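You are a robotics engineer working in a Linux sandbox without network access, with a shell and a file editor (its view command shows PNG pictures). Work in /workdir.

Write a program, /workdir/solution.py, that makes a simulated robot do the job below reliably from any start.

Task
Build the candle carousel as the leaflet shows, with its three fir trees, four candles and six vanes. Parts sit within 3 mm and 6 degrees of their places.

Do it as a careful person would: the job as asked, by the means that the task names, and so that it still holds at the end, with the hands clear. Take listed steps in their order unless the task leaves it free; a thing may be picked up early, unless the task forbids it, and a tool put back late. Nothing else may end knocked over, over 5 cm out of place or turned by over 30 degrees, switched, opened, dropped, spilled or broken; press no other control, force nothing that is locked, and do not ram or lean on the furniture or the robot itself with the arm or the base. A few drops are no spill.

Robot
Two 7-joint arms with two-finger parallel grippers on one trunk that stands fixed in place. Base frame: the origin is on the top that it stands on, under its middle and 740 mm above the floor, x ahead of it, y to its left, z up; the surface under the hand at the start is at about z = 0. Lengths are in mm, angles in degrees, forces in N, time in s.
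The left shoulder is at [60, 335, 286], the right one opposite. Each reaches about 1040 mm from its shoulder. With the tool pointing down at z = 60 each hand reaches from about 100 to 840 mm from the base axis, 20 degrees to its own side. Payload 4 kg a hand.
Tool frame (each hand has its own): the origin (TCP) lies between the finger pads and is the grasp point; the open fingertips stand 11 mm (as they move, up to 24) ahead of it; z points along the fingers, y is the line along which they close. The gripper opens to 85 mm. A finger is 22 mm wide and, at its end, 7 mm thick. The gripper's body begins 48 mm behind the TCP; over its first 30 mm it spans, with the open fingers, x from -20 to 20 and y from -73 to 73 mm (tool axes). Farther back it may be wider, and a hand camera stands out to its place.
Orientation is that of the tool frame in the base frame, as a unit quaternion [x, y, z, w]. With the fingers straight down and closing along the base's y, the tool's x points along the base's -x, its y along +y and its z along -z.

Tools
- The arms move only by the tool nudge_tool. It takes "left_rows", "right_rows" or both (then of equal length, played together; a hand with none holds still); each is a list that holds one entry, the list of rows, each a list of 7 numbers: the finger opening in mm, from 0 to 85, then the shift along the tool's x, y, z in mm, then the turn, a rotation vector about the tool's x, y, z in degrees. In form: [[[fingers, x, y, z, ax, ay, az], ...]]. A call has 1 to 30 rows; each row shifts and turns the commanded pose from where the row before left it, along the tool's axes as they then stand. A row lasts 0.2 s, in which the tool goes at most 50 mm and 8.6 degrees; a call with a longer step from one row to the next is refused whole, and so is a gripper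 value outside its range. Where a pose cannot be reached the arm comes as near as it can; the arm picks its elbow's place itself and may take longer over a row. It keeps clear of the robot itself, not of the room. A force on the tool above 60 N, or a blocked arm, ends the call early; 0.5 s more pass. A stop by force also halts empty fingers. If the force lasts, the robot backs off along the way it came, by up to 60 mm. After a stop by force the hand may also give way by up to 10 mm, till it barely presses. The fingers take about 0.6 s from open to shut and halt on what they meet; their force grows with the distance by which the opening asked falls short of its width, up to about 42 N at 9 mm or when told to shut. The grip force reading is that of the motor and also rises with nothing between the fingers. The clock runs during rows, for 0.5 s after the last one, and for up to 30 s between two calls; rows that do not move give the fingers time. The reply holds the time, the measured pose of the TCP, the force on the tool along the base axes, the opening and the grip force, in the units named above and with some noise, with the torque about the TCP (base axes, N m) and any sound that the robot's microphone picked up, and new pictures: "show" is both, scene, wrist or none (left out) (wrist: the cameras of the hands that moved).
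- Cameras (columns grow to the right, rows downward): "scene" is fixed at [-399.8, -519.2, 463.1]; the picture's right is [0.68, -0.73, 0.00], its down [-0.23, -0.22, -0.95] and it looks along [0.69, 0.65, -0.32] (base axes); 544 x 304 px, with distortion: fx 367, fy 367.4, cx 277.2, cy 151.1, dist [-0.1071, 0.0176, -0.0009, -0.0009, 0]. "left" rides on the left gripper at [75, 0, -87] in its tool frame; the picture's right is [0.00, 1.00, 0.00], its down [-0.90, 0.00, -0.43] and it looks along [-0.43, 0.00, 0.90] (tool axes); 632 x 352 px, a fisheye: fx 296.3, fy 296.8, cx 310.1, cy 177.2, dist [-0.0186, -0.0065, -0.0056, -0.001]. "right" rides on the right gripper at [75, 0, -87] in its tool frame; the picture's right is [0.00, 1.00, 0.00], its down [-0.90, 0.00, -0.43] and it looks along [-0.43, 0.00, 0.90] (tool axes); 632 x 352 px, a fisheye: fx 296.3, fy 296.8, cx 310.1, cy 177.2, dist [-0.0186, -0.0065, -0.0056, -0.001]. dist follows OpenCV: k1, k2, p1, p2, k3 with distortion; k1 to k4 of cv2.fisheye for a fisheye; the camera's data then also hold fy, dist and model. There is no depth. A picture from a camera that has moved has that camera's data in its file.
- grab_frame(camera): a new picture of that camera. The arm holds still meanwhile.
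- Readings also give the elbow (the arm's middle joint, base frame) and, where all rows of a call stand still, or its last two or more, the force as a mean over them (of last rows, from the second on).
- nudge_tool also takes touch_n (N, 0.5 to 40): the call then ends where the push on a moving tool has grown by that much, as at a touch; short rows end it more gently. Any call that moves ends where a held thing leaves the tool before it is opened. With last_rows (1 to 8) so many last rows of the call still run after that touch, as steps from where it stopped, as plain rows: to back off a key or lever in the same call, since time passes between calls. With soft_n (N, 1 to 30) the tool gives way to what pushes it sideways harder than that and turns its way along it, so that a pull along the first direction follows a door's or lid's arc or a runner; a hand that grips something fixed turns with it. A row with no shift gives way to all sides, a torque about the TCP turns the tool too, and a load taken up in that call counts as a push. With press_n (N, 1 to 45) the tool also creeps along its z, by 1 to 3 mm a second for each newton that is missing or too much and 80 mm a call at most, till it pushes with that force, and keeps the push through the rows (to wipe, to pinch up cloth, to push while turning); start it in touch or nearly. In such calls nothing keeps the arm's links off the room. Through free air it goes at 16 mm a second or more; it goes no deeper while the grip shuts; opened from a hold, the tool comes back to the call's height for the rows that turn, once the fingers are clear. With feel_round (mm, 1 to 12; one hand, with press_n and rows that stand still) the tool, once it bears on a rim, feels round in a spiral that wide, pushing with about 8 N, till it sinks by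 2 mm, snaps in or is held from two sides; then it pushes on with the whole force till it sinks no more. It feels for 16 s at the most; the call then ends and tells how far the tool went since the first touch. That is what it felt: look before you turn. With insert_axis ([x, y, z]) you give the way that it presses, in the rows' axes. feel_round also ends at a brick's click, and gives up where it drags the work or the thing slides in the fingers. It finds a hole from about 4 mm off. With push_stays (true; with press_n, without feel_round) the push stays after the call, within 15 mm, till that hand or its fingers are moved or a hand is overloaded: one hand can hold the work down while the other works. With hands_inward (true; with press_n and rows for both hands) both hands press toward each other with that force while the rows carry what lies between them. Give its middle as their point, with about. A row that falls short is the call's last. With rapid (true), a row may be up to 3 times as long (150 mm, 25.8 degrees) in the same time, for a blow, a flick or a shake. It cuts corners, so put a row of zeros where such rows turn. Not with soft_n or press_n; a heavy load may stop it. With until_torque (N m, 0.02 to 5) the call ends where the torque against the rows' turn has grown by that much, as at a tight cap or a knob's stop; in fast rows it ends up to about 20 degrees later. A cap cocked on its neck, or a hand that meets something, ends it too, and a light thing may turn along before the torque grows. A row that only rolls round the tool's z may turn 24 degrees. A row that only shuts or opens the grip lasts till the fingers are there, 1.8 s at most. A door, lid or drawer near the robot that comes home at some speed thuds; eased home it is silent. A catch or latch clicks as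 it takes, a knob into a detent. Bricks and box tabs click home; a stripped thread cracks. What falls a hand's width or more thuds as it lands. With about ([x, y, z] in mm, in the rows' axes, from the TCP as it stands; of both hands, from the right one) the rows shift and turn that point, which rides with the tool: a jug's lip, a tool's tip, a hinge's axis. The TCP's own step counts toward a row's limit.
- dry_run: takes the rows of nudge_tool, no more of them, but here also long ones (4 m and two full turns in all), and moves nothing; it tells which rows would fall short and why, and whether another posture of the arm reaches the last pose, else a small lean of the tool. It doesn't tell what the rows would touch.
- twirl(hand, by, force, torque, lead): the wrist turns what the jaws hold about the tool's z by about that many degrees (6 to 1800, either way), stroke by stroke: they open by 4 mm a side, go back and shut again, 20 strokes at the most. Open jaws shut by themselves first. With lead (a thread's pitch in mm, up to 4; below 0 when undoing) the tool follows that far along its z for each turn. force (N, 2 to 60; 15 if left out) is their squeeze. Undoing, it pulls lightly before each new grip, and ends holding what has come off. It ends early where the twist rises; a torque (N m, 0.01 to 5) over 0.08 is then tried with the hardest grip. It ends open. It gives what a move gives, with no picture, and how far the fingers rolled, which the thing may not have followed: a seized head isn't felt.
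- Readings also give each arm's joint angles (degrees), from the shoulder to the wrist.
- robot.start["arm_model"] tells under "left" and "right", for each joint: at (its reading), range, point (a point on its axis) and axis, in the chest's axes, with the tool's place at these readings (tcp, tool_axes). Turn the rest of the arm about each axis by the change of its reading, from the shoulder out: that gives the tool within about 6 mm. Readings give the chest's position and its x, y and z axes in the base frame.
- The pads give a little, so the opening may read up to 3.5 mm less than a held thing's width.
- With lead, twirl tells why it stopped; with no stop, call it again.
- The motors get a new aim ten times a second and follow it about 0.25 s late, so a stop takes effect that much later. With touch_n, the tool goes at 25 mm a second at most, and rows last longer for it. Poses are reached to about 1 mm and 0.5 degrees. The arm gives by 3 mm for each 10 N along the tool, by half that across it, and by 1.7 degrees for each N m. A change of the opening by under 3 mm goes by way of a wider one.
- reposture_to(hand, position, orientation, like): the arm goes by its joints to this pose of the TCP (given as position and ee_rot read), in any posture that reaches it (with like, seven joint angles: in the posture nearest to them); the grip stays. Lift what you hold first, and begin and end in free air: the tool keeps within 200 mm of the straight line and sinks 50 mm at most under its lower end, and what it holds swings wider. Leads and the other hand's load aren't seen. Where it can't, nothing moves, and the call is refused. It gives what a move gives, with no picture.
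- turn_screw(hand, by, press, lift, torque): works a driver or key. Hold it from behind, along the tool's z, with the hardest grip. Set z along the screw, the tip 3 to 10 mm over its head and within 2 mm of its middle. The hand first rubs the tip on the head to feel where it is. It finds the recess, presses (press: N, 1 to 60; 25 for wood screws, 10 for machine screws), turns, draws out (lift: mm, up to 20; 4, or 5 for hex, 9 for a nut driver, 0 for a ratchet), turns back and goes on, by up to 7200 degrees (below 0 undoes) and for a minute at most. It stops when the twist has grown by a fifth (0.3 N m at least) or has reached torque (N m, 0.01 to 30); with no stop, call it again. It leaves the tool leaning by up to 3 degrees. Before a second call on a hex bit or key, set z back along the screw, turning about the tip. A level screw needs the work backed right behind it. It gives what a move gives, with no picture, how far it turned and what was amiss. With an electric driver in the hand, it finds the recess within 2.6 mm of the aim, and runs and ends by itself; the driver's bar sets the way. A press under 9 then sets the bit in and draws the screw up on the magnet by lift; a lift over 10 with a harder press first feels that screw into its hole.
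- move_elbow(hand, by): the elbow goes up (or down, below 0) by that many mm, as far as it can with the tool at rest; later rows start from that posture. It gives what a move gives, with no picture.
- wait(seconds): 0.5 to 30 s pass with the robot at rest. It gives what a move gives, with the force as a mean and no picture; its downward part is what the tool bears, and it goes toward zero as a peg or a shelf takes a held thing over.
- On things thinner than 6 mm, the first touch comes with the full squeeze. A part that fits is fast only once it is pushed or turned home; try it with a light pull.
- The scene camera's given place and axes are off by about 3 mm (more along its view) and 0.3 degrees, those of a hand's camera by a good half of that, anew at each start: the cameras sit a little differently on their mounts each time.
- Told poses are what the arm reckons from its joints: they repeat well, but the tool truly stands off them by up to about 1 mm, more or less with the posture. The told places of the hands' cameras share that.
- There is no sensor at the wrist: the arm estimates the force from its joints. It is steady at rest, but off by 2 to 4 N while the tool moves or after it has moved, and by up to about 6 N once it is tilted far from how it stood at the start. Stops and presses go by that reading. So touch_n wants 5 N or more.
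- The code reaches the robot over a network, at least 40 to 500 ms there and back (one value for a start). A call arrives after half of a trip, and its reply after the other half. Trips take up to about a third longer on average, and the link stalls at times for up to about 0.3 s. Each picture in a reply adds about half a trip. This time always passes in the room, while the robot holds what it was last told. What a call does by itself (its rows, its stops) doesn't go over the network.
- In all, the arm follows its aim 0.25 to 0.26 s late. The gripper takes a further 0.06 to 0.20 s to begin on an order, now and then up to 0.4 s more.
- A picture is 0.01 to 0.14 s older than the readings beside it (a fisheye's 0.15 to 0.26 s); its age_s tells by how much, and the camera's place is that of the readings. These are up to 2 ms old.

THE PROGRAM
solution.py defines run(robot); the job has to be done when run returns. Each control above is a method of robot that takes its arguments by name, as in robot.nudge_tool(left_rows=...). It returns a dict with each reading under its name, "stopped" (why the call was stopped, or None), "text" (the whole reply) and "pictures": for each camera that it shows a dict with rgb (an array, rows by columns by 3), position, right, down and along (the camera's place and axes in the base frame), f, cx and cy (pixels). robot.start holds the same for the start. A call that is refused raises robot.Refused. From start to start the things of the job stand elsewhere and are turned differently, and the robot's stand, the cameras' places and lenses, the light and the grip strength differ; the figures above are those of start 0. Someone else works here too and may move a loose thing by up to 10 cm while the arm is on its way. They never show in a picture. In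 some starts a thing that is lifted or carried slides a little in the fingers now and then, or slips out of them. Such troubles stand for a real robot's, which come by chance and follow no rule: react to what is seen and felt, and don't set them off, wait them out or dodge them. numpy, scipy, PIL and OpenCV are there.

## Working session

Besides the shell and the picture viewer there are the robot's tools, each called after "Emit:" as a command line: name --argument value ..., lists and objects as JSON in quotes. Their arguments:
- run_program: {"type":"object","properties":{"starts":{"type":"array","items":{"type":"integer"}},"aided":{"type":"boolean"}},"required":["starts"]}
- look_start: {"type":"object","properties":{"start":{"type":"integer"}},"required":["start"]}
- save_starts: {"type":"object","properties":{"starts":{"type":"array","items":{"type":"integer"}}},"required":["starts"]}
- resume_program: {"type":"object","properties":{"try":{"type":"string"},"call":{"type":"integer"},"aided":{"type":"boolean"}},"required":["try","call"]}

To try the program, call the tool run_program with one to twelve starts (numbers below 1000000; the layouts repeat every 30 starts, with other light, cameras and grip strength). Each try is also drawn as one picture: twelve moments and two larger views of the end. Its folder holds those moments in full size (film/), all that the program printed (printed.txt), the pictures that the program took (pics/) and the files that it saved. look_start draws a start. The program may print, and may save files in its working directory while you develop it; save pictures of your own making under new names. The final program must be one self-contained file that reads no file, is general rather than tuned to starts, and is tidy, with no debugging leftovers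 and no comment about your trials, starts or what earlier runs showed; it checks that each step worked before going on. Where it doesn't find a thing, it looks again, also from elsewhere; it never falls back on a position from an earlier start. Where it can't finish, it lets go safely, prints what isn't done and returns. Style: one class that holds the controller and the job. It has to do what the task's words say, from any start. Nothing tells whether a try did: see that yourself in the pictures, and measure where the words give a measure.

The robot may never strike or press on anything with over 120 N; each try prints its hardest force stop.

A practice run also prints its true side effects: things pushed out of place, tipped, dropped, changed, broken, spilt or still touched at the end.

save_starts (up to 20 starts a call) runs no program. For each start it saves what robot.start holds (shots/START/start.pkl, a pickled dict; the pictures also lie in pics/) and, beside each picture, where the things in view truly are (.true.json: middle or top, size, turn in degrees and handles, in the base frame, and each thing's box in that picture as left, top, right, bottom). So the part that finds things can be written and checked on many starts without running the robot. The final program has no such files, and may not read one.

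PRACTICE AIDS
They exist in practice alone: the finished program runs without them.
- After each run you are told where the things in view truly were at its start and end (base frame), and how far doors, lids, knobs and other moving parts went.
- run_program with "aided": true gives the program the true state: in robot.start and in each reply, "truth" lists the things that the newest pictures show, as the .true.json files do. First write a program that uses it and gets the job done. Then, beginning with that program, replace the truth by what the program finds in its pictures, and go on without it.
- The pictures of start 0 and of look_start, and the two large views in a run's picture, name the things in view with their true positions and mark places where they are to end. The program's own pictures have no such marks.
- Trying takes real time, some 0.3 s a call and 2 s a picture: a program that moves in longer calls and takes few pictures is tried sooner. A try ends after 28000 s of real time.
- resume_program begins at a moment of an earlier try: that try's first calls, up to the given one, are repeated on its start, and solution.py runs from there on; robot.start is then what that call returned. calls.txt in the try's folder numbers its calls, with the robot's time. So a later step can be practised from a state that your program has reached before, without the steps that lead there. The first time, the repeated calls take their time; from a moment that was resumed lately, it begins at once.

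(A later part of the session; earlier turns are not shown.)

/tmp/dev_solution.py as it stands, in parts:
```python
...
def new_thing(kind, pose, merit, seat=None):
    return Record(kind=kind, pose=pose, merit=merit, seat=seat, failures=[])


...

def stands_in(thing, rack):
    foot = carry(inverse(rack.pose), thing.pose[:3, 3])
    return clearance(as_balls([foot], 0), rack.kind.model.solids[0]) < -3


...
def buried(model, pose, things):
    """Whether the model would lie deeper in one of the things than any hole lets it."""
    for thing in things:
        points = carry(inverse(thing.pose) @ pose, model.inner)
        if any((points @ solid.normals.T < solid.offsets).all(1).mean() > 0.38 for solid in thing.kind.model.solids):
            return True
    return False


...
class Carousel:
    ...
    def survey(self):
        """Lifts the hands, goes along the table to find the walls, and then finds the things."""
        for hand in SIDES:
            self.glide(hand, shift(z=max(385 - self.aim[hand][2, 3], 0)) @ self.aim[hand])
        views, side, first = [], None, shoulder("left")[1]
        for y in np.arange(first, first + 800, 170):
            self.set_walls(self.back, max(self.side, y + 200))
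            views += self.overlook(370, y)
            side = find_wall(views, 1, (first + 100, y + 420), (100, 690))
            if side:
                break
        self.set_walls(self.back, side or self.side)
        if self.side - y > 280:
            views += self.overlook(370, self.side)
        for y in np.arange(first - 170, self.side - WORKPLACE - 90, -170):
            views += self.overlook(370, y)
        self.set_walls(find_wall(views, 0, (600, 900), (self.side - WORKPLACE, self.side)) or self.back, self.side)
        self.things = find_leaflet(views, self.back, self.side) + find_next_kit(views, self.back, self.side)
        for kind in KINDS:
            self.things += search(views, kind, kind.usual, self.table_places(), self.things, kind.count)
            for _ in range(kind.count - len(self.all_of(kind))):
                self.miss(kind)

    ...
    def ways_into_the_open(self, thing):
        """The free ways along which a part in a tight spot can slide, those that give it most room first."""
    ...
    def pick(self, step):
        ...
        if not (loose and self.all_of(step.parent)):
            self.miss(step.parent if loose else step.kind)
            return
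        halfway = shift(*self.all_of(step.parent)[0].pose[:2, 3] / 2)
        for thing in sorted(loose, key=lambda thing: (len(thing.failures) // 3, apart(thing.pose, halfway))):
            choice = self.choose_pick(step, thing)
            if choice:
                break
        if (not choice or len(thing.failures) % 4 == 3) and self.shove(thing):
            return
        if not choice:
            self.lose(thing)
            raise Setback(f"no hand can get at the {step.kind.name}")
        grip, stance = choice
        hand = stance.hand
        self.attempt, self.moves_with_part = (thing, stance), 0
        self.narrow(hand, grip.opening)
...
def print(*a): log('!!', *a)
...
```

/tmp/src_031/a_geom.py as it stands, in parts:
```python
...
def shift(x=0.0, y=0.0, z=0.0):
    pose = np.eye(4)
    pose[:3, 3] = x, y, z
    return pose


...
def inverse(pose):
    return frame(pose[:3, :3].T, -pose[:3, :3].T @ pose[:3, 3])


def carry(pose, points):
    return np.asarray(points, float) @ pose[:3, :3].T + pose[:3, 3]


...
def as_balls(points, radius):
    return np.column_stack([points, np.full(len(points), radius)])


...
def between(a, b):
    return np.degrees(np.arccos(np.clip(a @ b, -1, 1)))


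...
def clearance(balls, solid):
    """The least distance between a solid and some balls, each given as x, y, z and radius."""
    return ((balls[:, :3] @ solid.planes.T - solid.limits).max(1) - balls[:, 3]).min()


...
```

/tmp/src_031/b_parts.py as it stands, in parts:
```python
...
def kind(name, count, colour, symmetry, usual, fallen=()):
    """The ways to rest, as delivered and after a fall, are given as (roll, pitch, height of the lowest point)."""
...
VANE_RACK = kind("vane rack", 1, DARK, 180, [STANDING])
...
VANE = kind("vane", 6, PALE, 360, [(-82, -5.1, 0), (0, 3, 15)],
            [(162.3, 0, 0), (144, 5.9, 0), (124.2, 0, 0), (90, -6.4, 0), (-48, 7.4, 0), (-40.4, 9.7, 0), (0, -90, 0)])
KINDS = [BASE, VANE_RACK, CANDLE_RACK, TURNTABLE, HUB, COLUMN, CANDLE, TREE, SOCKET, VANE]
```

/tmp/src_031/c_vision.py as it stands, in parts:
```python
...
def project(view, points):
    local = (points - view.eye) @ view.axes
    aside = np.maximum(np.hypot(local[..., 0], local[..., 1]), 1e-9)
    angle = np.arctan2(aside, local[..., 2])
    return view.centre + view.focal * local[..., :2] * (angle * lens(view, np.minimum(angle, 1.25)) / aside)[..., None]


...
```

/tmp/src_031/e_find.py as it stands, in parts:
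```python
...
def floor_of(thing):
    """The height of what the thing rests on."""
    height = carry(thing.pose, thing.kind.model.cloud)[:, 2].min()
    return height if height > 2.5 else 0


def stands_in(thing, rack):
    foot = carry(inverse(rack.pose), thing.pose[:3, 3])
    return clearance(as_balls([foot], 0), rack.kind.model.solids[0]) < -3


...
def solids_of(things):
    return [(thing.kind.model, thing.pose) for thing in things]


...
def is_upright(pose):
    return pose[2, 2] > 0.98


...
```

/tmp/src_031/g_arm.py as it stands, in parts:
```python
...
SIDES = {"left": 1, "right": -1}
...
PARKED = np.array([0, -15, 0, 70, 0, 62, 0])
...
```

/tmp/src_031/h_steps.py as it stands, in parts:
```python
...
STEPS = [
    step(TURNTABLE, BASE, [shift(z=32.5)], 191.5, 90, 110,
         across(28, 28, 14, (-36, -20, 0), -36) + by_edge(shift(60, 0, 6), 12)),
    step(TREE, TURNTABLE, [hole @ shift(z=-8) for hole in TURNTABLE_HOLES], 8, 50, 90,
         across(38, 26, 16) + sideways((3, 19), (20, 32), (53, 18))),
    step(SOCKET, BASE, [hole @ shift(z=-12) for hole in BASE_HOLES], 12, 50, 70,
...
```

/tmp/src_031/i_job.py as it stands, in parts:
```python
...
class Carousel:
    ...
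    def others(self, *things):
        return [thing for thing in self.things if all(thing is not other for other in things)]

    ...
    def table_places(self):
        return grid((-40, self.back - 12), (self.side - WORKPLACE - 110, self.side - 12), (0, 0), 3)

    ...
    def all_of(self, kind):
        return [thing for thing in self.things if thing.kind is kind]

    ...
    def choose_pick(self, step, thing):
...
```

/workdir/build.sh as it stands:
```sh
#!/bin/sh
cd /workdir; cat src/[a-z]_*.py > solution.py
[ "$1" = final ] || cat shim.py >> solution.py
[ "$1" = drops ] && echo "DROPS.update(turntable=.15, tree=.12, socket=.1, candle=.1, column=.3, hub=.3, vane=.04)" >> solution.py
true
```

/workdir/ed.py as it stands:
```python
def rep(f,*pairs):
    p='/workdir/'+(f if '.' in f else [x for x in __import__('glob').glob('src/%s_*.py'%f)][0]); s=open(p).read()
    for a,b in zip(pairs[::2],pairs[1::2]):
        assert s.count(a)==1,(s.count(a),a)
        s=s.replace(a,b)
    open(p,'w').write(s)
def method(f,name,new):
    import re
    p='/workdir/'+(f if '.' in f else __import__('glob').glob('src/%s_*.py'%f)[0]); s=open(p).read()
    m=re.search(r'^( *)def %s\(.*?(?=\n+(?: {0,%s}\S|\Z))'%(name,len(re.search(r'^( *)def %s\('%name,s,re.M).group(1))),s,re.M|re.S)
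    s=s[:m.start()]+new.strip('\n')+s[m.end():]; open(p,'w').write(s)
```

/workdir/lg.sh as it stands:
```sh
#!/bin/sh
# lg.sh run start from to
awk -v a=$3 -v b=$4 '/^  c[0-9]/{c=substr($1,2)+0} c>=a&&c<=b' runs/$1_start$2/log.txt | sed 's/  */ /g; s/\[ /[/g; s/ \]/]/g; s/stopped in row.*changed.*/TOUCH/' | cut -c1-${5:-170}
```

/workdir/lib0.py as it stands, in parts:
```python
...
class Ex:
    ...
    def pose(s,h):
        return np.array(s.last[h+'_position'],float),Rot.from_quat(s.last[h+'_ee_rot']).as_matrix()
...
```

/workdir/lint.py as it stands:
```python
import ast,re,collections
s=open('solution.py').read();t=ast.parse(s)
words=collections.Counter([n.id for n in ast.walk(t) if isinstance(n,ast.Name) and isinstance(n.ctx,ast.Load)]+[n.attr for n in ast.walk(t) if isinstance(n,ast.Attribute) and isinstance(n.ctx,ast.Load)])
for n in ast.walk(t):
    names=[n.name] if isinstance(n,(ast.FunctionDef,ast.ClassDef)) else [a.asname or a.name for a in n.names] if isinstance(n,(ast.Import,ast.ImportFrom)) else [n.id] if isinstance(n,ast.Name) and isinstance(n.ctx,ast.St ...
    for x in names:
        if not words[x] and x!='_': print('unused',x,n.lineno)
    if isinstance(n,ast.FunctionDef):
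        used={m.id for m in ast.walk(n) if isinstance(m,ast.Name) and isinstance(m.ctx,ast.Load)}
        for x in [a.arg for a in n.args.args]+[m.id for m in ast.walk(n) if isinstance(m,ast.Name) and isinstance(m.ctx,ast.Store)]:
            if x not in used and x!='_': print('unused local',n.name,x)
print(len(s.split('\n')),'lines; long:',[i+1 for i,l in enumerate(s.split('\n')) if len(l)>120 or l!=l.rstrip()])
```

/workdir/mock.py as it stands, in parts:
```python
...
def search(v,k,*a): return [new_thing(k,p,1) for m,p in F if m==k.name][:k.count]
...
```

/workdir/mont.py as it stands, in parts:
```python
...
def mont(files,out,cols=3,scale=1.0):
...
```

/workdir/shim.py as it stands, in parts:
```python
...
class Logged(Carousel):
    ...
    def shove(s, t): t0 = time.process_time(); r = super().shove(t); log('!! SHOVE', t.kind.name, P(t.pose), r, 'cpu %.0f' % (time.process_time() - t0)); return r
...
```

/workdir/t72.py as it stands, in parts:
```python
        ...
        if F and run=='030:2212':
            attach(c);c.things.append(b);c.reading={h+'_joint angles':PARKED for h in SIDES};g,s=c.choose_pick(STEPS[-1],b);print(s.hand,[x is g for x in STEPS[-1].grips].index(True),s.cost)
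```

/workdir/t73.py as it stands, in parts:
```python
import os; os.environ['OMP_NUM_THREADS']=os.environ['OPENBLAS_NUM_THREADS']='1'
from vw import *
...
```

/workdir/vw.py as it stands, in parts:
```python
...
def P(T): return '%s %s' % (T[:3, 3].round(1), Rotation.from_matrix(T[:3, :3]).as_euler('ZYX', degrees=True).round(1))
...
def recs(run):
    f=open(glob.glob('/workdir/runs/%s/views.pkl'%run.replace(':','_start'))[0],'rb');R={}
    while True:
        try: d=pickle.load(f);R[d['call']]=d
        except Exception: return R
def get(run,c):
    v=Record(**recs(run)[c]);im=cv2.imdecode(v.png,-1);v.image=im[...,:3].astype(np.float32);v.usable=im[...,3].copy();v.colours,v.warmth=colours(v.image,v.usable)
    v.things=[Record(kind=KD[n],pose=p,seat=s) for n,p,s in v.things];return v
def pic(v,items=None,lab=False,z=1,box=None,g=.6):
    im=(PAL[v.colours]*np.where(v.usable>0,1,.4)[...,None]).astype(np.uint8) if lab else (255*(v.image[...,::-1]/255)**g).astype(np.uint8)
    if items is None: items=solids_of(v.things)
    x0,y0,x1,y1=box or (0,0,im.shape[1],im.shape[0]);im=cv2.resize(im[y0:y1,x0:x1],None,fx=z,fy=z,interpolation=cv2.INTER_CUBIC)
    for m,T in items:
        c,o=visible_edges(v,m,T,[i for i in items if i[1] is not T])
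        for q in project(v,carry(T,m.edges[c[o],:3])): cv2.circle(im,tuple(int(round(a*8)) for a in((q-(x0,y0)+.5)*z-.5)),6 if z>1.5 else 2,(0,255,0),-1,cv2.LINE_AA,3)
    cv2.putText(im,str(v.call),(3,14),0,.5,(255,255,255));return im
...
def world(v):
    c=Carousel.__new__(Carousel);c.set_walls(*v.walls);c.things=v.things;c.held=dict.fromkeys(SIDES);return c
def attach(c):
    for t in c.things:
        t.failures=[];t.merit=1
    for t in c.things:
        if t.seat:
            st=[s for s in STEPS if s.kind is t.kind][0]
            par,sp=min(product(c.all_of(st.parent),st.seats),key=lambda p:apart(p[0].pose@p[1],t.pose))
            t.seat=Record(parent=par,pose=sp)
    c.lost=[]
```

```bash
cd /workdir && sed -n 286,545p src/i_job.py; cat src/h_steps.py
```

```text
    def all_of(self, kind):
        return [thing for thing in self.things if thing.kind is kind]

    def seated(self):
        return [thing for step in STEPS for thing in self.all_of(step.kind) if thing.seat]

    def carried_by(self, thing):
        return [other for other in self.things if other.seat and other.seat.parent is thing]

    def move(self, thing, pose):
        """Notes a thing's new pose; what sits on it goes along."""
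        for other in self.carried_by(thing):
            self.move(other, pose @ inverse(thing.pose) @ other.pose)
        thing.pose = pose

    def lose(self, thing):
        """Notes that a thing has to be looked for, and so has what sat on it."""
        self.things = self.others(thing)
        self.lost.append(thing)
        for other in self.carried_by(thing):
            self.lose(other)

    def miss(self, kind):
        self.lose(new_thing(kind, shift(*self.table_places().mean(0)), 0))

    def settle_carousel(self, base, views):
        """The pose and merit of a base that may have been pushed aside with all that sits on it."""
        pose = frame(base.pose[:3, :3], darkest_ring(views, self.places_near(base)) + UP * base.pose[2, 3])
        for _ in range(3):
            self.move(base, pose)
            pose, merit = settle_seated(views, BASE, pose, solids_of(self.others(base)), riders=self.carried_by(base))
        return pose, merit

    def locate(self, thing, views, turns=True):
        """Finds a thing again, at or near its noted place. Tells whether it has all but kept that place."""
        kind, others, noted, riders = thing.kind, self.others(thing), thing.pose, self.carried_by(thing)
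        if thing.seat or riders:
            pose, merit = settle_seated(views, kind, noted, solids_of(others), turns, riders)
        else:
            pose, merit = settle_loose(views, kind, noted, others)
            if merit < FAIR_MERIT:
                for found in search(views, kind, [noted], self.places_near(thing), others, 1):
                    if found.merit > merit + 0.05:
                        pose, merit = found.pose, found.merit
        if kind is BASE and merit < FAIR_MERIT:
            pushed, support = self.settle_carousel(thing, views)
            if support > (merit if riders else FAIR_MERIT):
                pose, merit = pushed, support
        thing.merit = merit
        self.move(thing, noted if merit < LEAST_MERIT else pose)
        if merit < LEAST_MERIT:
            self.lose(thing)
            raise Setback(f"the {kind.name} is not where it should be")
        return apart(pose, noted) < 10 and turned_by(pose, noted) < 8

    def check(self, thing, views):
        """Makes sure that a part sits all the way down in its seat, and that the base is still under the first."""
        parent = thing.seat.parent
        if thing.kind is TURNTABLE:
            _, merit = settle_seated(views, BASE, parent.pose, solids_of(self.others(parent)), turns=False)
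            if merit < FAIR_MERIT:
                self.lose(parent)
                raise Setback("the base is not under the turntable")
        self.locate(thing, views)
        if thing.pose[2, 3] > (parent.pose @ thing.seat.pose)[2, 3] + 3:
            thing.seat = None
            raise Setback(f"the {thing.kind.name} is not all the way down")

    def matches(self, thing, views):
        return colour_matches(views, thing.kind, thing.pose, solids_of(self.others(thing)))

    def review(self, things, views):
        """Finds those of the things again that should be well in sight. A part that leans is no longer in its seat."""
        for thing in things:
            if len(self.matches(thing, views)) < 35 or any(thing is lost for lost in self.lost):
                continue
            riders = np.concatenate([[True], *(self.matches(rider, views) for rider in self.carried_by(thing))])
            with suppress(Setback):
                self.locate(thing, views, turns=riders.mean() < 0.5)
                if thing.seat and thing.merit < 0.6:
                    thing.pose = with_lean(views, thing.kind, thing.pose, solids_of(self.others(thing)))
                    thing.seat = thing.seat if is_upright(thing.pose) else None

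    def in_a_seat(self, kind, views):
        """The parts of this kind that the views show in seats that were taken to be free."""
        found = []
        for seat in [seat for step in STEPS if step.kind is kind for seat in self.free_seats(step)]:
            pose, merit = settle_seated(views, kind, seat.parent.pose @ seat.pose, solids_of(self.things))
            if merit > FAIR_MERIT and apart(pose, seat.parent.pose @ seat.pose) < 4:
                found.append(new_thing(kind, pose, merit, seat))
        return found

    def seek(self):
        """Looks for a lost thing around the place where it was last, and then all over the table."""
        lost = self.lost[0]
        views = self.look_around(lost.pose)
        near = [thing for thing in self.resting() if length((thing.pose - lost.pose)[:2, 3]) < 170]
        self.review([thing for thing in near if not thing.seat and thing.kind in KINDS], views)
        found = self.in_a_seat(lost.kind, views)
        found += search_fallen(views, lost.kind, self.table_places(), self.things + found)
        if not any(thing.merit > FAIR_MERIT for thing in found):
            found += search_fallen(self.look_along(), lost.kind, self.table_places(), self.things)
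        del self.lost[0]
        if not found:
            raise Setback(f"the {lost.kind.name} is not to be seen")
        self.things.append(max(found, key=lambda thing: thing.merit * (1.4 if thing.seat else 1)))
        self.things[-1].failures = lost.failures
        if any(thing.kind is BASE for thing in near):
            self.review(self.seated(), views)

    def inspect(self):
        """Checks each part of the finished carousel."""
        self.review(self.seated(), self.look_around(self.all_of(BASE)[0].pose))
        self.inspected = not self.lost

    def measure_grip(self, hand, view):
        """Finds out how the held part sits in the fingers, and tells by how much it has turned in them.

        The farther it seems to have slid, the better the evidence has to be.
        """
        held = self.held[hand]
        kind, pads, spot = held.thing.kind, view.tool @ shift(z=15), held.pose @ shift(z=15)
        free = unexplained(view, self.others(held.thing))

        def refit(slide, slack=(3, 0.7, 3, 1, 5, 1), reaches=(14, 10, 6, 4, 2, 2)):
            return fit([view], kind.model, pads @ slide @ inverse(spot), slack, axes=pads[:3, :3], reaches=reaches)

        def evidence(result):
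            doubt = 0.08 + turned_by(result[0] @ spot, pads) / 125 + apart(result[0] @ spot, pads) / 100
            return result[1] + likeness([view], [free], kind, result[0]) / 2 - doubt * (result is not unmoved)

        unmoved, slides = refit(np.eye(4), (0.7, 0.5, 0.7, 0.5, 1, 1), (3, 2, 2)), [np.eye(4)]
        if unmoved[1] < 0.7:
            slides = [shift(z=out) @ turn("y", angle) for out, angle in product((0, 7), range(-36, 37, 12))]
            slides += [shift(6), shift(-6), shift(z=-6)]
        fits = [slid for slid in map(refit, slides) if between_pads(view.tool, kind.model, slid[0])]
        pose, support = max([unmoved, *fits], key=evidence)
        angle = turned_by(pose @ spot, pads)
        held.thing.pose, held.thing.merit, held.pose = pose, support, inverse(pose) @ view.tool
        held.slid += angle * (angle > 10)
        return angle

    # ------------------------------------------------------------ choosing grips

    def free_seats(self, step):
        taken = [thing.seat for thing in self.all_of(step.kind) if thing.seat]
        parents = [parent for parent in self.all_of(step.parent) if parent.seat or parent.kind is BASE]
        return [Record(parent=parent, pose=pose) for parent, pose in product(parents, step.seats)
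                if not any(seat.parent is parent and seat.pose is pose for seat in taken)]

    def placings(self, step, hand, grip):
        """The stances in which the hand can put the part into a free seat with this grip."""
        if not grip.places:
            return []
        stances, way = [], aiming_way(step, grip)
        hovering = step.kind.model.balls + (0, 0, way[2], 0)
        for seat, angle in product(self.free_seats(step), step.spins):
            pose = spin(seat.parent.pose @ seat.pose, angle)
            stance = self.stance(hand, shift(z=1.5) @ pose @ grip.pose, (grip.width, grip.width + 10),
                                 pose[:3, :3] @ way, step.depth, margin=0.5)
            if stance and self.can_shift(carry_balls(pose, hovering), stance.way * (1, 1, 0)):
                stances.append(Record(seat=seat, angle=angle, **vars(stance)))
        return stances

    def outlook(self, step, hand, grip):
        """A cost for what remains to be done once the hand has the part in this grip.

        A vane cannot be stood down on its way, so its bar had better be left to a hand that reaches a free seat.
        """
        stances = self.placings(step, hand, grip)
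        if stances or step.kind is not VANE:
            return min([stance.cost for stance in stances], default=12 if grip.places else 18)
        placer = hand if grip.width == step.grips[0].width else OTHER_HAND[hand]
        return 18 if any(self.placings(step, placer, other) for other in step.grips[:2 * len(TILTS)]) else 26

    def pickings(self, step, thing, hand, grip):
        """The stances in which the hand can take the resting part with this grip, a little higher where need be."""
        stances, askew = [], not is_upright(grip.skew)
        if askew and is_upright(thing.pose):
            return stances
        for angle in step.spins if is_upright(thing.pose) or thing.kind is VANE else range(0, 360, 10):
            tool = spin(thing.pose, angle) @ grip.skew @ grip.pose
            if tool[2, 2] > -0.35:
                continue
            tips = np.vstack([carry_balls(tool, hand_balls(gap)) for gap in (grip.width, grip.opening)])
            for rise in np.arange(max(floor_of(thing) + 2 - lowest(tips), 0), 6, 2)[:2]:
                stance = self.stance(hand, shift(z=rise) @ tool, (grip.width, grip.opening), UP * step.lift, skip=thing)
                if stance:
                    stance.cost += 2 * max(rise - 2.5, 0)
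                    stance.tool = shift(z=max(rise - 2 * askew, 0)) @ tool
                    stances.append(stance)
                    break
        return stances

    def choose_pick(self, step, thing):
        best, least = None, np.inf
        for grip, hand in product(sorted(step.grips, key=lambda grip: grip.cost), SIDES):
            stances = self.pickings(step, thing, hand, grip) if grip.cost < least else []
            to_come = self.outlook(step, hand, grip) if stances else np.inf
            for stance in stances:
                lean = between(stance.tool[:3, 2], -UP) / 40
                cost = grip.cost + lean + self.effort(stance, thing) + to_come
                if cost < least:
                    best, least = (grip, stance), cost
        return best

    # ------------------------------------------------------------ handling parts

    def take(self, hand, thing, grip, tool, way):
        """Comes in against the way, shuts the fingers and checks that they have the part."""
        self.glide(hand, shift(*way) @ tool)
        self.way_out[hand] = way
        if not self.glide(hand, tool, 5, touch_n=9) or apart(self.tool(hand), tool) < 3:
            self.fingers(hand, 0)
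            if 0.5 * grip.width < self.gap(hand) < grip.opening - 4:
                self.held[hand] = Record(thing=thing, pose=inverse(thing.pose @ grip.skew) @ tool,
                                         width=self.gap(hand), places=grip.places, slid=0)
                return
            self.fingers(hand, grip.opening)
        if not self.held[OTHER_HAND[hand]]:
            self.lose(thing)
        raise Setback(f"the {hand} hand did not get hold of the {thing.kind.name}")

    def let_go(self, hand, play=10):
        held, self.held[hand] = self.held[hand], None
        self.fingers(hand, min(held.width + play, 85))

    def ways_into_the_open(self, thing):
        """The free ways along which a part in a tight spot can slide, those that give it most room first."""
        balls = carry_balls(thing.pose, thing.kind.model.balls) + (0, 0, 5, 0)

        def room(moved):
            return np.append(self.clearances(moved, thing)[1:], ((moved[:, 0].min() + 80) / 3, 45))

        needed = np.minimum(room(balls), 0) - 3
        ways = [way * reach for way, reach in product(spokes(36), (40, 80, 130))
                if (room(swept(balls, way * reach)) > needed).all()]
        ways.sort(key=lambda way: length(way) / 10 - room(balls + (*way, 0)).min())
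        return ways[:30] if room(balls).min() < 35 else []

    def shove(self, thing):
        """Pushes a part that lies in a tight spot out into the open with shut fingers; tells whether it could."""
        cloud = carry(thing.pose, thing.kind.model.cloud)
        for way, tilt, hand, facing in product(self.ways_into_the_open(thing), TILTS, SIDES, range(0, 360, 90)):
            behind = cloud[(cloud @ way).argmin()] - 20 * unit(way)
            tool = shift(*behind) @ turn("z", heading(way) + facing) @ DOWNWARD @ turn("y", tilt) @ shift(z=-20)
            tool = shift(z=floor_of(thing) + 2.5 - lowest(carry_balls(tool, hand_balls(0)))) @ tool
            stance = self.stance(hand, tool, [0], UP * 60)
            if (stance and self.stance(hand, tool, [0], way, skip=thing)
                    and self.stance(hand, shift(*way) @ tool, [0], UP * 60, skip=thing)):
                self.attempt = thing, stance
                self.fingers(hand, 0)
                self.approach(stance)
                self.lose(thing)
                self.way_out[hand], thing.failures = stance.way, []
                if not self.glide(hand, tool, 5, touch_n=9):
                    self.glide(hand, shift(*way) @ tool, 5, touch_n=9)
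                return True
        return False

# ---------------------------------------------------------------- grips and steps
# A grip's pose is that of the tool in the part's frame. With some grips the part can be put in its place;
# the others only serve to pick it up and to pass it on.

TILTS = (0, 20, -20, 36, -36, 50, -50)
ASIDES = sorted(grid((-136, 48), (0, 64), (0, 0), 8), key=lambda aside: length(aside * (1, 1.3, 1)))


def grip(pose, width, cost, places, play=18, skew=np.eye(4)):
    """The skew is by how much the hand comes in askew; the part turns to suit the pads as they shut."""
    return Record(pose=pose, width=width, opening=min(width + play, 85), cost=cost, places=places, skew=skew)


def across(height, width, depth, tilts=TILTS, best=0, corner=0):
    """Grips that meet a round part's axis at this height, so far ahead of the TCP and toward the pads' lower corner.

    With a tilt below 0 the camera is on the low side.
    """
    return [grip(shift(z=height) @ DOWNWARD @ turn("y", tilt) @ shift(corner * np.sign(tilt), 0, -depth), width,
                 abs(tilt - best) / 12, abs(tilt) < 60) for tilt in tilts]


def sideways(*girths):
    """Grips from the side of a round part, for each (height, width); in the order of choice, wide and narrow."""
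    return [grip(shift(z=height) @ DOWNWARD @ turn("y", side * (90 + lean)) @ shift(z=-19), width,
                 7 + number + abs(lean) / 15 + (play < 18), False, play)
            for number, (height, width) in enumerate(girths)
            for side, lean, play in product((1, -1), (0, 20, -20, 40, -40), (18, 8))]


def endways(height, width, aside=0):
    """Grips that close along a round part's axis."""
    return by_flats(shift(0, -aside, height) @ turn("x", 90), width, (10, 10), play=10, tilts=(0,))


def by_edge(pose, width):
    """Grips on a flat piece whose edge points along the pose's x."""
    return [grip(pose @ turn("y", -90) @ turn("z", side), width, 1, False, 22) for side in (90, -90)]


def by_flats(pose, width, costs, places=False, play=14, skew=0, tilts=TILTS):
    """Grips down the pose's z on its two y faces, with the pads' lower corner. Each side for the camera has a cost."""
    return [grip(pose @ turn("z", side) @ DOWNWARD @ turn("y", tilt) @ shift(7 * np.sign(tilt), 0, -20.5), width,
                 cost + abs(tilt) / 12, places, play, pose @ turn("x", skew) @ inverse(pose))
            for side, cost in zip((180, 0), costs) for tilt in tilts]


def vane_grips():
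    grips = by_flats(shift(12, 0, 21.5), 12, (0, 2), places=True)
    for roll in (0, 90, 180, 270):
        bar = shift(21, 0, 21.5) @ turn("x", roll)
        grips += by_flats(bar, 12, (0.5, 0.8)) if roll else []
        for skew in (14, -14, 25, -25):
            grips += by_flats(bar, 12, [abs(skew) / 5] * 2, roll == 0, 11, skew)
    for roll in (90, 270):
        tenon = turn("x", roll) @ turn("z", 90)
        grips += by_flats(tenon, 8, (3, 3), tilts=TILTS[:3]) + by_flats(shift(z=6) @ tenon, 8, (3, 3), tilts=TILTS[3:])
    for angle in (0, 45, -45, 90, -90):
        grips += by_edge(BLADE @ shift(84) @ turn("z", angle) @ shift(16), 3)
    return grips


def step(kind, parent, seats, depth, hover, lift, grips):
    """The seats are in the parent's frame, and so deep below their mouths. The part is aimed from hover above that."""
    grips = [grip for grip in grips if all(clearance(carry_balls(grip.pose, hand_balls(grip.opening)), solid) > 0.5
                                           for solid in kind.model.solids)]
    return Record(kind=kind, parent=parent, seats=seats, depth=depth, hover=hover, lift=lift, grips=grips,
                  spins=[0] if kind.symmetry == 360 else range(0, 360, 30))


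def aiming_way(step, grip):
    """The way from the seat, in the part's axes, to where the camera sees the mouth past the part and the fingers."""
    camera, hand = grip.pose @ MOUNT, carry_balls(grip.pose, hand_balls(round(grip.width)))
    for aside in ASIDES:
        mouth = -aside - UP * step.hover
        _, down, along = carry(inverse(camera), mouth)
        sight = np.linspace((*camera[:3, 3], 0), (*mouth, min(step.hover / 4, 11)), 40)[10:]
        if (-0.47 < down / along < 0.1 and gap_between(sight, hand) > 0
                and all(clearance(sight, solid) > 0 for solid in step.kind.model.solids)):
            return aside + UP * (step.depth + step.hover)
    return UP * (step.depth + step.hover)


STEPS = [
    step(TURNTABLE, BASE, [shift(z=32.5)], 191.5, 90, 110,
         across(28, 28, 14, (-36, -20, 0), -36) + by_edge(shift(60, 0, 6), 12)),
    step(TREE, TURNTABLE, [hole @ shift(z=-8) for hole in TURNTABLE_HOLES], 8, 50, 90,
         across(38, 26, 16) + sideways((3, 19), (20, 32), (53, 18))),
    step(SOCKET, BASE, [hole @ shift(z=-12) for hole in BASE_HOLES], 12, 50, 70,
         across(25, 30, 16, corner=3) + across(6, 19, 19, (180, 150, -150))
         + sideways((6, 19), (25, 30)) + endways(15, 30)),
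    step(CANDLE, SOCKET, [shift(z=8.5)], 21.5, 50, 80,
         across(56, 14, 14) + sideways((16, 14), (0, 14), (38, 14), (62, 14)) + endways(35, 70)),
    step(COLUMN, BASE, [shift(z=66.5)], 157.5, 60, 80,
         across(104, 32, 11, TILTS[:6]) + across(55, 22, 14, [50]) + sideways((55, 22), (4, 32), (106, 32))
         + endways(4.5, 9, 14) + endways(105.5, 9, 14)),
    step(HUB, BASE, [shift(z=176.5)], 47.5, 90, 90,
         across(35, 22, 14, TILTS[:6]) + by_edge(shift(40, 0, 11), 22)),
    step(VANE, HUB, [hole @ shift(0.6, 0, -15.5) for hole in HUB_HOLES], 15.5, 30, 70, vane_grips()),
]
```

```bash
cd /workdir && python3 st.py 031 | tail -n +81; sh lg.sh 031 4370 1 2000 | grep -n -i -E "shove|nopick" ; sh lg.sh 031 4210 1 2000 | grep -n -i -E "shove|nopick"
```

```text
== 031_start4275
  636 !! inspected: least 0.45 candle, highest 1.4 socket vanes [182.2 183.1 182.5 182.8 182.6 182.3]
  638 !! The carousel is built.
  END 1344 s sim, 1609 s real, 638 calls | in 20 meet 8 setd 0 ref 0
== 031_start4306
  37 !! Setback: the left hand did not get hold of the turntable
  60 SEEK got 0.85 [429.9 120.9 0.2] [ 9.9 0. -0. ] cpu 25
  237 SEEK got 0.61 [416. 206.6 9.4] [-103.7 75. -0. ] cpu 6
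  478 SEEK got 0.71 [490.3 -0.3 5. ] [-47.5 -5.1 -82. ] cpu 17
  754 !! inspected: least 0.65 vane, highest 1.2 tree vanes [182.5 181.8 182.6 182.7 182.9 183.3]
  757 !! The carousel is built.
  END 1663 s sim, 1891 s real, 757 calls | in 20 meet 10 setd 0 ref 0
== 031_start4338
  534 grip vane 0.84 [ 1.8 -0.1 -3.1] [ 0.2  1.6 -0.4]
  654 !! inspected: least 0.56 turntable, highest 1.3 socket vanes [182. 182.4 183.1 183.6 181.7 182.3]
  656 !! The carousel is built.
  END 1159 s sim, 1510 s real, 656 calls | in 20 meet 8 setd 0 ref 0 vane@549:-2.1/9
== 031_start4370
  132 !! Setback: the left hand did not get hold of the socket
  152 SEEK got 0.65 [170.8 156.8 -0.3] [ 0. -0. -0.] cpu 6
  225 locate socket 0.36 [ 0.2 -0.5  0.8] [0. 0. 0.]
  667 !! SHOVE vane [320.1 646.2 4.4] [-88.6 -5.1 -82. ] True cpu 2
  681 locate vane rack 0.63 [-44.1 -14.5   0.2] [ -0.   -0.  -37.5]
  681 SEEK got 0.73 [284.7 638.4 16.1] [-131.6 3. 0. ] cpu 21
  718 locate tree 0.42 [ 0.3  0.1 -0.1] [-0.  0. -0.]
  718 !! inspected: least 0.42 tree, highest 1.3 socket vanes [181.4 182. 182.7 182. 183.1 182.4]
  721 !! The carousel is built.
  END 1328 s sim, 1690 s real, 721 calls | in 20 meet 10 setd 0 ref 0 vane@654:-0.9/9
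745:!! nopick vane [320.1 646.2 4.4] [-88.6 -5.1 -82.]
812:!! nopick vane [320.1 646.2 4.4] [-88.6 -5.1 -82.]
887:!! nopick vane [320.1 646.2 4.4] [-88.6 -5.1 -82.]
897:!! SHOVE vane [320.1 646.2 4.4] [-88.6 -5.1 -82.] True cpu 2
793:!! nopick vane [338.1 257.4 15.2] [90. 3. 0.]
843:!! nopick vane [338.1 257.4 15.2] [90. 3. 0.]
851:!! SHOVE vane [338.1 257.4 15.2] [90. 3. 0.] True cpu 8
```

```bash
cd /workdir && cat > t80.py <<'E'
import os; os.environ['OMP_NUM_THREADS']=os.environ['OPENBLAS_NUM_THREADS']='1'
from vw import *
import time
for run,k in (('031:4210',636),('031:4370',667)):
    R=recs(run);cs=sorted(R);cc=max(c for c in cs if c<k-5)
    v=get(run,cc);c=world(v);attach(c);c.reading={h+'_joint angles':PARKED for h in SIDES}
    first=get(run,next(x for x in cs if R[x]['things']))
    print(run,[x for x in cs if not R[x]['things']],v.walls)
    print(' '.join('%s %.1f'%(t.kind.name,carry(t.pose,t.kind.model.cloud)[:,2].min()) for t in first.things))
    rack=c.all_of(VANE_RACK)[0];print('rack',P(rack.pose))
    for t in c.all_of(VANE):
        if not t.seat:
            pts=carry(inverse(rack.pose)@t.pose,VANE.model.inner);s=rack.kind.model.solids[0]
            print(P(t.pose),P(inverse(rack.pose)@t.pose),stands_in(t,rack),(pts@s.normals.T<s.offsets).all(1).mean(),bool(c.choose_pick(STEPS[-1],t)))
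            for dz in (1,2,3):
                old=rack.pose;rack.pose=shift(z=-dz)@old;r=c.choose_pick(STEPS[-1],t);print('  dz',dz,r and (r[1].hand,r[1].cost,[x is r[0] for x in STEPS[-1].grips].index(True)));rack.pose=old
E
timeout 200 python3 t80.py; grep -n "def fit" -A42 src/c_vision.py
```

```text
031:4210 [11, 13, 19, 22, 25, 27] (np.float64(752.0), np.float64(534.0))
leaflet -0.0 yellow cap 0.0 green cap 0.0 blue cap -0.0 red cap 0.0 thin mould -0.0 plug 0.0 middle mould -0.0 thick mould -0.0 base 4.4 vane rack 2.9 candle rack -0.1 turntable 1.7 hub 4.7 column 1.1 candle 8.1 candle 7.8 candle 7.7 candle 7.8 tree 0.4 tree 0.3 tree 0.1 socket 0.6 socket 0.2 socket -0.1 socket 0.1 vane 15.0 vane 2.9 vane 2.2 vane 1.3 vane 0.7 vane 0.7
rack [338.5 234.3   2.9] [-179.8    0.     0. ]
[338.1 257.4  15.2] [90.  3.  0.] [  0.3 -23.1  12.3] [-90.2   3.    0. ] True 0.16666666666666666 False
  dz 1 ('left', np.float64(2.560364554221741), 0)
  dz 2 ('left', np.float64(2.2382285613442), 0)
  dz 3 ('left', np.float64(2.569210235323867), 0)
031:4370 [8, 11, 14, 19, 25, 28] (np.float64(749.0), np.float64(942.0))
leaflet -0.0 yellow cap 0.0 green cap 0.0 blue cap 0.0 red cap 0.0 thin mould -0.0 plug 0.0 middle mould -0.0 thick mould -0.0 base 4.1 vane rack -0.5 candle rack 0.8 turntable 2.6 hub -0.6 column -0.4 candle 8.2 candle 8.2 candle 8.2 candle 8.3 tree 0.6 tree 0.9 tree 1.2 socket 0.7 socket 0.1 socket 0.4 socket 0.4 vane -0.5 vane 0.0 vane 1.0 vane -0.7 vane 0.5 vane 0.3
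rack [342.1 671.4  -0.5] [1.1 0.  0. ]
[320.1 646.2   4.4] [-88.6  -5.1 -82. ] [-22.4 -24.8   4.9] [-89.7  -5.1 -82. ] True 0.3333333333333333 False
  dz 1 None
  dz 2 None
  dz 3 None
76:def fit(views, model, pose, slack, others=(), axes=np.eye(3), reaches=(6, 4, 2, 2)):
77-    """Moves the model until its edges lie on those of the views.
78-
79-    The slack tells how far it may well be off: three shifts along the given axes and three turns about them.
80-    Returns the pose and the share of its rims and outline that the views bear out.
81-    """
82-    slack = np.maximum(slack, 1e-3) * np.array([1, 1, 1, np.pi / 180, np.pi / 180, np.pi / 180])
83-    moved, support = np.zeros(6), 0.0
84-    for reach in reaches:
85-        middle = carry(pose, model.middle)
86-        found = []
87-        for view in views:
88-            chosen, outline = visible_edges(view, model, pose, others)
89-            if len(chosen) < 8:
90-                continue
91-            points = carry(pose, model.edges[chosen, :3])
92-            across, offsets, contrast = find_edges(view, points, model.edges[chosen, 3:6] @ pose[:3, :3].T, reach)
93-            pulls = ((project(view, points[:, None] + 0.1 * np.eye(3)) - project(view, points)[:, None])
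94-                     * across[:, None]).sum(2) * 10
95-            rates = np.hstack([pulls @ axes, np.cross(points - middle, pulls) @ axes])
96-            found.append((rates, offsets, contrast, outline))
97-        if not found:
98-            return pose, 0.0
99-        rates, offsets, contrast, outline = map(np.concatenate, zip(*found))
100-        trust = np.clip(contrast / 3, 0, 1) ** 2 * np.where(outline, 1.0, 0.5)
101-        step = np.zeros(6)
102-        for scale in (reach, reach / 2, reach / 4, reach / 4):
103-            weights = 2 * trust / (1 + ((offsets - rates @ step) / scale) ** 2) ** 2
104-            step = np.linalg.solve((rates.T * weights) @ rates + np.diag(slack ** -2),
105-                                   (rates.T * weights) @ offsets - moved / slack ** 2)
106-        moved += step
107-        spin = Rotation.from_rotvec(axes @ step[3:]).as_matrix()
108-        pose = frame(spin, middle + axes @ step[:3] - spin @ middle) @ pose
109-        agrees = (np.abs(offsets - rates @ step) < 0.9) & (contrast > 1)
110-        support = agrees[outline].sum() / max(outline.sum(), 12)
111-    return pose, support
112-
113-
114-def best_fit(fits):
115-    return max(fits, key=lambda result: result[1])
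116-
117-
```

```bash
cd /workdir && grep -n "stands_in\|new_thing(\|Record(kind" src/*.py shim.py mock.py mkres.py | head -20; cat > e1.py <<'E'
from ed import *
rep('e','''    return Record(kind=kind, pose=pose, merit=merit, seat=seat, failures=[])''','''    return Record(kind=kind, pose=pose, merit=merit, seat=seat, failures=[], sought=False)''',
'''def stands_in(thing, rack):
    foot = carry(inverse(rack.pose), thing.pose[:3, 3])
    return clearance(as_balls([foot], 0), rack.kind.model.solids[0]) < -3
''','''def sticks_in(pose, holder):
    """Whether a part at this pose has its foot inside the body of the holder."""
    foot = carry(inverse(holder.pose), pose[:3, 3])
    return clearance(as_balls([foot], 0), holder.kind.model.solids[0]) < -3
''',
'''    """Whether the model would lie deeper in one of the things than any hole lets it."""
    for thing in things:
''','''    """Whether the model would lie deeper in one of the things than any hole lets it."""
    for thing in things:
        if thing.kind is VANE_RACK and pose[2, 2] < 0.7 and sticks_in(pose, thing):
            return True
''')
rep('i','stands_in(thing, rack)','sticks_in(thing.pose, rack)',
'''        self.things[-1].failures = lost.failures
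''','''        self.things[-1].failures, self.things[-1].sought = lost.failures, True
''',
'''if (not choice or len(thing.failures) % 4 == 3) and self.shove(thing):''','''if (not choice or len(thing.failures) % 4 == 3) and thing.sought and self.shove(thing):''',
'''        """The free ways along which a part in a tight spot can slide, those that give it most room first."""
''','''        """The free ways along which a part in a tight spot can slide, those that give it most room first.

        A part that stands in a hole or on the spindle cannot slide.
        """
        raised = is_upright(thing.pose) and floor_of(thing) > 5
        if raised or any(sticks_in(thing.pose, other) for other in self.others(thing) if other.kind in KINDS):
            return []
''')
E
python3 e1.py; cat > t81.py <<'E'
import os; os.environ['OMP_NUM_THREADS']=os.environ['OPENBLAS_NUM_THREADS']='1'
from vw import *
run='031:4370';R=recs(run);cs=sorted(R)
V=[get(run,c) for c in cs if not R[c]['things']];v=get(run,next(c for c in cs if R[c]['things']));c=world(v)
old=c.all_of(VANE);c.things=[t for t in c.things if t.kind is not VANE]
F=search(V,VANE,VANE.usual,c.table_places(),c.things,7)
for f in F: print(P(f.pose),'%.2f'%f.merit)
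print('upright only')
for f in search(V,VANE,VANE.usual[1:],c.table_places(),c.things,3): print(P(f.pose),'%.2f'%f.merit)
ims=[]
for w in V:
    q=project(w,np.array([[320,620,20.]]))[0]
    if 60<q[0]<570 and 50<q[1]<300:
        b=(int(q[0])-60,int(q[1])-50,int(q[0])+60,int(q[1])+50)
        ims+=[pic(w,[],z=4,box=b),pic(w,solids_of(old),z=4,box=b),pic(w,solids_of(F),z=4,box=b)]
mont(ims[:9],'/workdir/v/a.png',3)
E
timeout 200 python3 t81.py
```

```text
src/e_find.py:14:def new_thing(kind, pose, merit, seat=None):
src/e_find.py:15:    return Record(kind=kind, pose=pose, merit=merit, seat=seat, failures=[])
src/e_find.py:24:def stands_in(thing, rack):
src/e_find.py:190:        found.append(new_thing(kind, candidates.pop(np.argmax(merits))[0], max(merits)))
src/f_room.py:61:    return [new_thing(LEAFLET, pose, merit)] if merits.max() > 0.5 else []
src/f_room.py:70:        return [new_thing(obstacle("next kit", OTHER, block((-265, 170), (-150, 0), (0, 140))), border, 0)]
src/f_room.py:71:    return [new_thing(kind, pose, merit) for kind in NEXT_KIT]
src/h_steps.py:67:    return Record(kind=kind, parent=parent, seats=seats, depth=depth, hover=hover, lift=lift, grips=grips,
src/i_job.py:309:        self.lose(new_thing(kind, shift(*self.table_places().mean(0)), 0))
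src/i_job.py:375:                found.append(new_thing(kind, pose, merit, seat))
src/i_job.py:591:                if thing.kind is VANE and stands_in(thing, rack):
src/i_job.py:691:            standing = new_thing(step.kind, shift(*spot), 1)
mock.py:40:def find_leaflet(v,b,s): return [new_thing(LEAFLET,F[0][1],1)]
mock.py:41:def search(v,k,*a): return [new_thing(k,p,1) for m,p in F if m==k.name][:k.count]
mock.py:46:    w=Carousel.__new__(Carousel);w.set_walls(B,W);w.held={};w.things=[new_thing(KD[m],p,1) for m,p in F if m!='base'];p=[p for m,p in F if m=='base'][0]
mkres.py:13:    s.things=[new_thing(KD[n],frame(Rotation.from_matrix(np.array(p)[:3,:3]).as_matrix(),np.array(p)[:3,3]),.8) for n,p,_ in STATE]
[204.9 709.1   3.6] [-164.    -5.1  -82. ] 0.78
[431.7 532.6   4.2] [  7.2  -5.1 -82. ] 0.73
[106.2 441.9   5.2] [ 14.   -5.1 -82. ] 0.71
[387.9 837.6   3.4] [-49.7  -5.1 -82. ] 0.68
[222.1 375.4   4.7] [-95.6  -5.1 -82. ] 0.67
[342.5 647.9  15. ] [-88.7   3.    0. ] 0.58
upright only
[342.5 647.9  15. ] [-88.7   3.    0. ] 0.58
[248.6 372.6  14.8] [-95.8   3.   -0. ] 0.40
[426.8 550.2  15.4] [10.6  3.   0. ] 0.25
```

View /workdir/v/a.png

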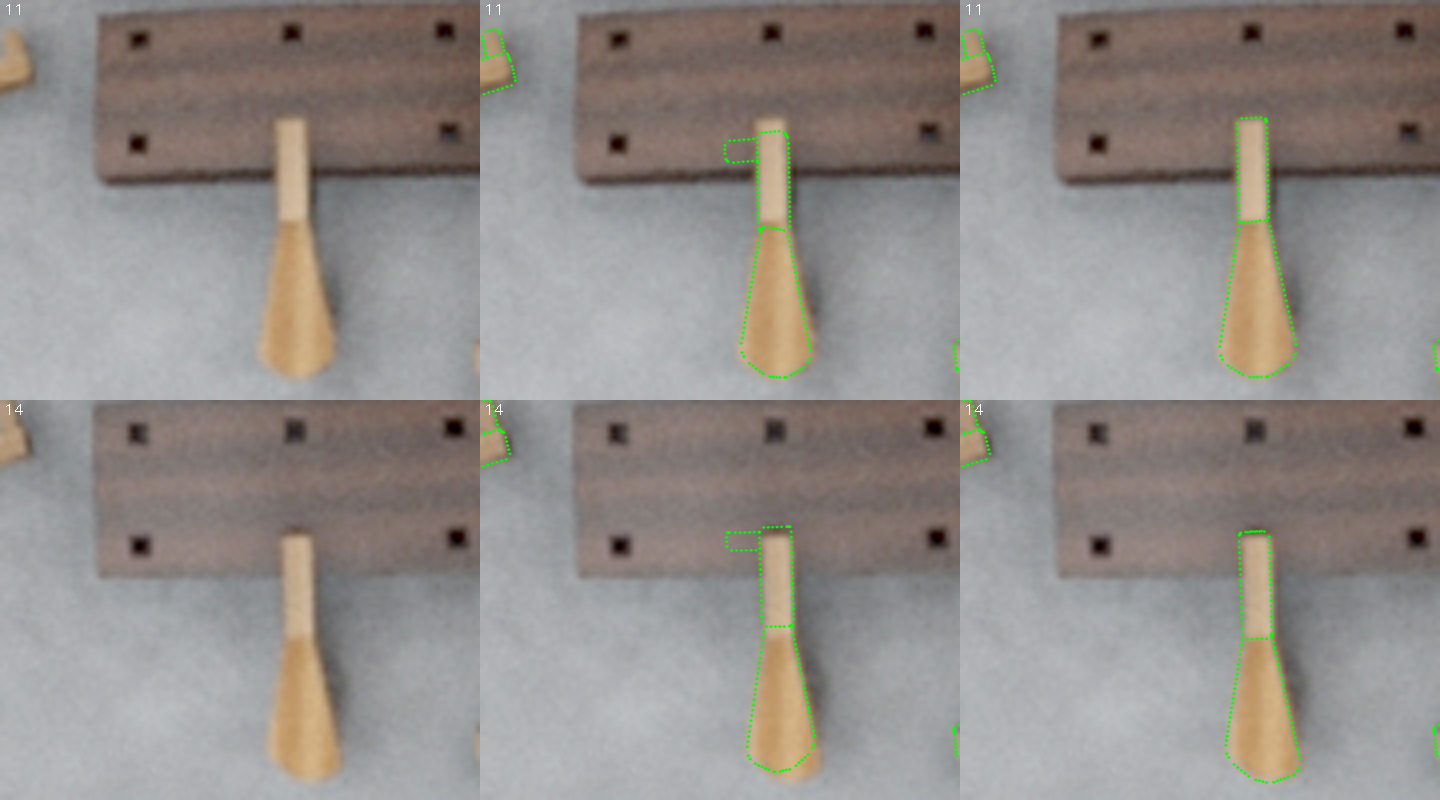

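```bash
cd /workdir && cat > e2.py <<'E'
from ed import *
rep('e','''def sticks_in(pose, holder):''','''def grounded(thing):
    """The thing at the very height at which its kind is delivered, which views from afar only tell roughly."""
    rest = min(thing.kind.usual, key=lambda rest: between(rest[2, :3], thing.pose[2, :3]))
    return new_thing(thing.kind, shift(z=rest[2, 3] - thing.pose[2, 3]) @ thing.pose, thing.merit)


def sticks_in(pose, holder):''')
rep('i','''self.things += search(views, kind, kind.usual, self.table_places(), self.things, kind.count)''',
'''self.things += map(grounded, search(views, kind, kind.usual, self.table_places(), self.things, kind.count))''')
rep('vw.py','t.failures=[];t.merit=1','t.failures=[];t.merit=1;t.sought=False')
E
python3 e2.py; ./build.sh; cp solution.py /tmp/dev_solution.py; cat mockall.sh; sed -n 30,70p mock.py; cat > t82.py <<'E'
import os; os.environ['OMP_NUM_THREADS']=os.environ['OPENBLAS_NUM_THREADS']='1'
from vw import *
for run,k in (('031:4210',636),('031:4370',667)):
    R=recs(run);cs=sorted(R)
    v=get(run,next(x for x in cs if R[x]['things']));c=world(v);attach(c);c.reading={h+'_joint angles':PARKED for h in SIDES}
    c.things=[grounded(t) if t.kind in KINDS else t for t in c.things]
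    print(' '.join('%s %.1f/%d'%(t.kind.name,carry(t.pose,t.kind.model.cloud)[:,2].min(),len(c.ways_into_the_open(t))) for t in c.things if t.kind in KINDS[3:]))
    print([bool(c.choose_pick(STEPS[-1],t)) for t in c.all_of(VANE)])
E
timeout 200 python3 t82.py; grep -n "class Record" -A5 src/a_geom.py; grep -n "Record" src/a_geom.py | head -3
```

```text
export OMP_NUM_THREADS=1 OPENBLAS_NUM_THREADS=1; cd /workdir; L=${*:-$(seq 0 29)}
echo $L | xargs -n1 -P2 python3 mock.py
for n in $L; do echo "== $n: put $(grep -c ^PUT /tmp/mock$n/log.txt) setdown $(grep -c ^SETD /tmp/mock$n/log.txt) meet $(grep -c ^MEET /tmp/mock$n/log.txt) $(tail -1 /tmp/mock$n/log.txt)"; grep '^!!' /tmp/mock$n/log.txt | grep -v 'is built' | uniq -c | head -8; done
import re
n=sys.argv[1]
for f in sorted(glob.glob('/workdir/runs/0[01]*/log.txt'))[::-1]:
    t=open(f).read()
    if int(re.search(r'start(\d+)',f)[1])%30==int(n) and 'walls' in t and t.count(' found ')>=20: break
else: sys.exit('none for '+n)
A=lambda s:np.array(s.split(),float)
B,W=map(float,re.search(r'walls (\S+) (\S+)',t).groups())
F=[(m,frame(Rotation.from_euler('ZYX',A(e),degrees=True).as_matrix(),A(p))) for m,p,e in re.findall(r'\n found (\D+) \S+ \[(.*?)\] \[(.*?)\]',t)]
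def find_wall(v,axis,across,along): return B if axis==0 else (W if W<across[1] else None)
def find_leaflet(v,b,s): return [new_thing(LEAFLET,F[0][1],1)]
def search(v,k,*a): return [new_thing(k,p,1) for m,p in F if m==k.name][:k.count]
def settle_loose(v,k,p,t): return p,1
def fit(v,m,pose,*a,**k): return pose,1
if os.environ.get('MOVE'):
    rng=np.random.default_rng(int(os.environ['MOVE'])+int(n));KD={k.name:k for k in KINDS+[LEAFLET]}
    w=Carousel.__new__(Carousel);w.set_walls(B,W);w.held={};w.things=[new_thing(KD[m],p,1) for m,p in F if m!='base'];p=[p for m,p in F if m=='base'][0]
    for k in range(200):
        T=shift(*spokes(1,rng.uniform(0,360))[0]*rng.uniform(50,100))@p
        if w.clearances(as_balls(carry(T,BASE.model.cloud),0))[1:].min()>8: log('!! moved',p[:2,3],T[:2,3]);p[:]=T;break
    else: log('no room');sys.exit()
r=Fake(n); r.width={}; c=Mock(r)
try: c.build()
except Exception: log('!!',traceback.format_exc())
log('END %.0f s sim, %.0f s real, %d calls' % (c.reading['clock'], time.time() - c.t0, c.calls))
turntable -0.0/0 hub -0.0/30 column -0.0/30 candle 8.0/0 candle 8.0/0 candle 8.0/0 candle 8.0/0 tree -0.0/30 tree -0.0/30 tree -0.0/0 socket -0.0/0 socket -0.0/0 socket -0.0/0 socket -0.0/0 vane 15.0/0 vane -0.0/0 vane 0.0/30 vane -0.0/30 vane -0.0/30 vane -0.0/30
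[True, True, True, True, True, True]
turntable -0.0/0 hub -0.0/0 column -0.0/0 candle 8.0/0 candle 8.0/0 candle 8.0/0 candle 8.0/0 tree -0.0/0 tree -0.0/0 tree -0.0/0 socket -0.0/0 socket -0.0/0 socket -0.0/0 socket -0.0/0 vane -0.0/30 vane 0.0/30 vane -0.0/0 vane 0.0/0 vane 0.0/30 vane 0.0/0
[True, True, True, True, True, False]
10:from types import SimpleNamespace as Record
126:    return Record(corners=corners, normals=normals, offsets=limits[:len(normals)], planes=planes, limits=limits,
186:    return Record(**{**vars(model), "edges": model.edges[near], "is_hole": model.is_hole[near]})
```

```bash
cd /workdir && timeout 250 sh mockall.sh 10 20; ./build.sh final && python3 lint.py; cp -r src /tmp/src_032; wc solution.py; head -30 solution.py
```

```text
== 10: put 20 setdown 0 meet 10 END 1038 s sim, 111 s real, 525 calls
      1 !! Setback: there is no free way for the left hand
== 20: put 20 setdown 0 meet 10 END 1018 s sim, 52 s real, 500 calls
unused run 1845
unused __init__ 1022
1847 lines; long: []
 1846 11430 93629 solution.py
"""Builds the candle carousel with two arms, guided by the two hand cameras.

Every part has a small solid model. Its colour gives a first place, its edges the exact one.
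Grips and ways are chosen against a model of the table, and each part is set down by touch.
Lengths are in mm and angles in degrees; a pose is a 4 x 4 matrix in the base frame.
"""
from contextlib import suppress
from functools import lru_cache, partial
from itertools import cycle, product
from types import SimpleNamespace as Record

import cv2
import numpy as np
from scipy import ndimage
from scipy.sparse.csgraph import dijkstra
from scipy.spatial.distance import cdist
from scipy.spatial.transform import Rotation

# ---------------------------------------------------------------- geometry


def shift(x=0.0, y=0.0, z=0.0):
    pose = np.eye(4)
    pose[:3, 3] = x, y, z
    return pose


def turn(axis, angle):
    i, j = {"x": (1, 2), "y": (2, 0), "z": (0, 1)}[axis]
    cos, sin = np.cos(np.radians(angle)), np.sin(np.radians(angle))
```

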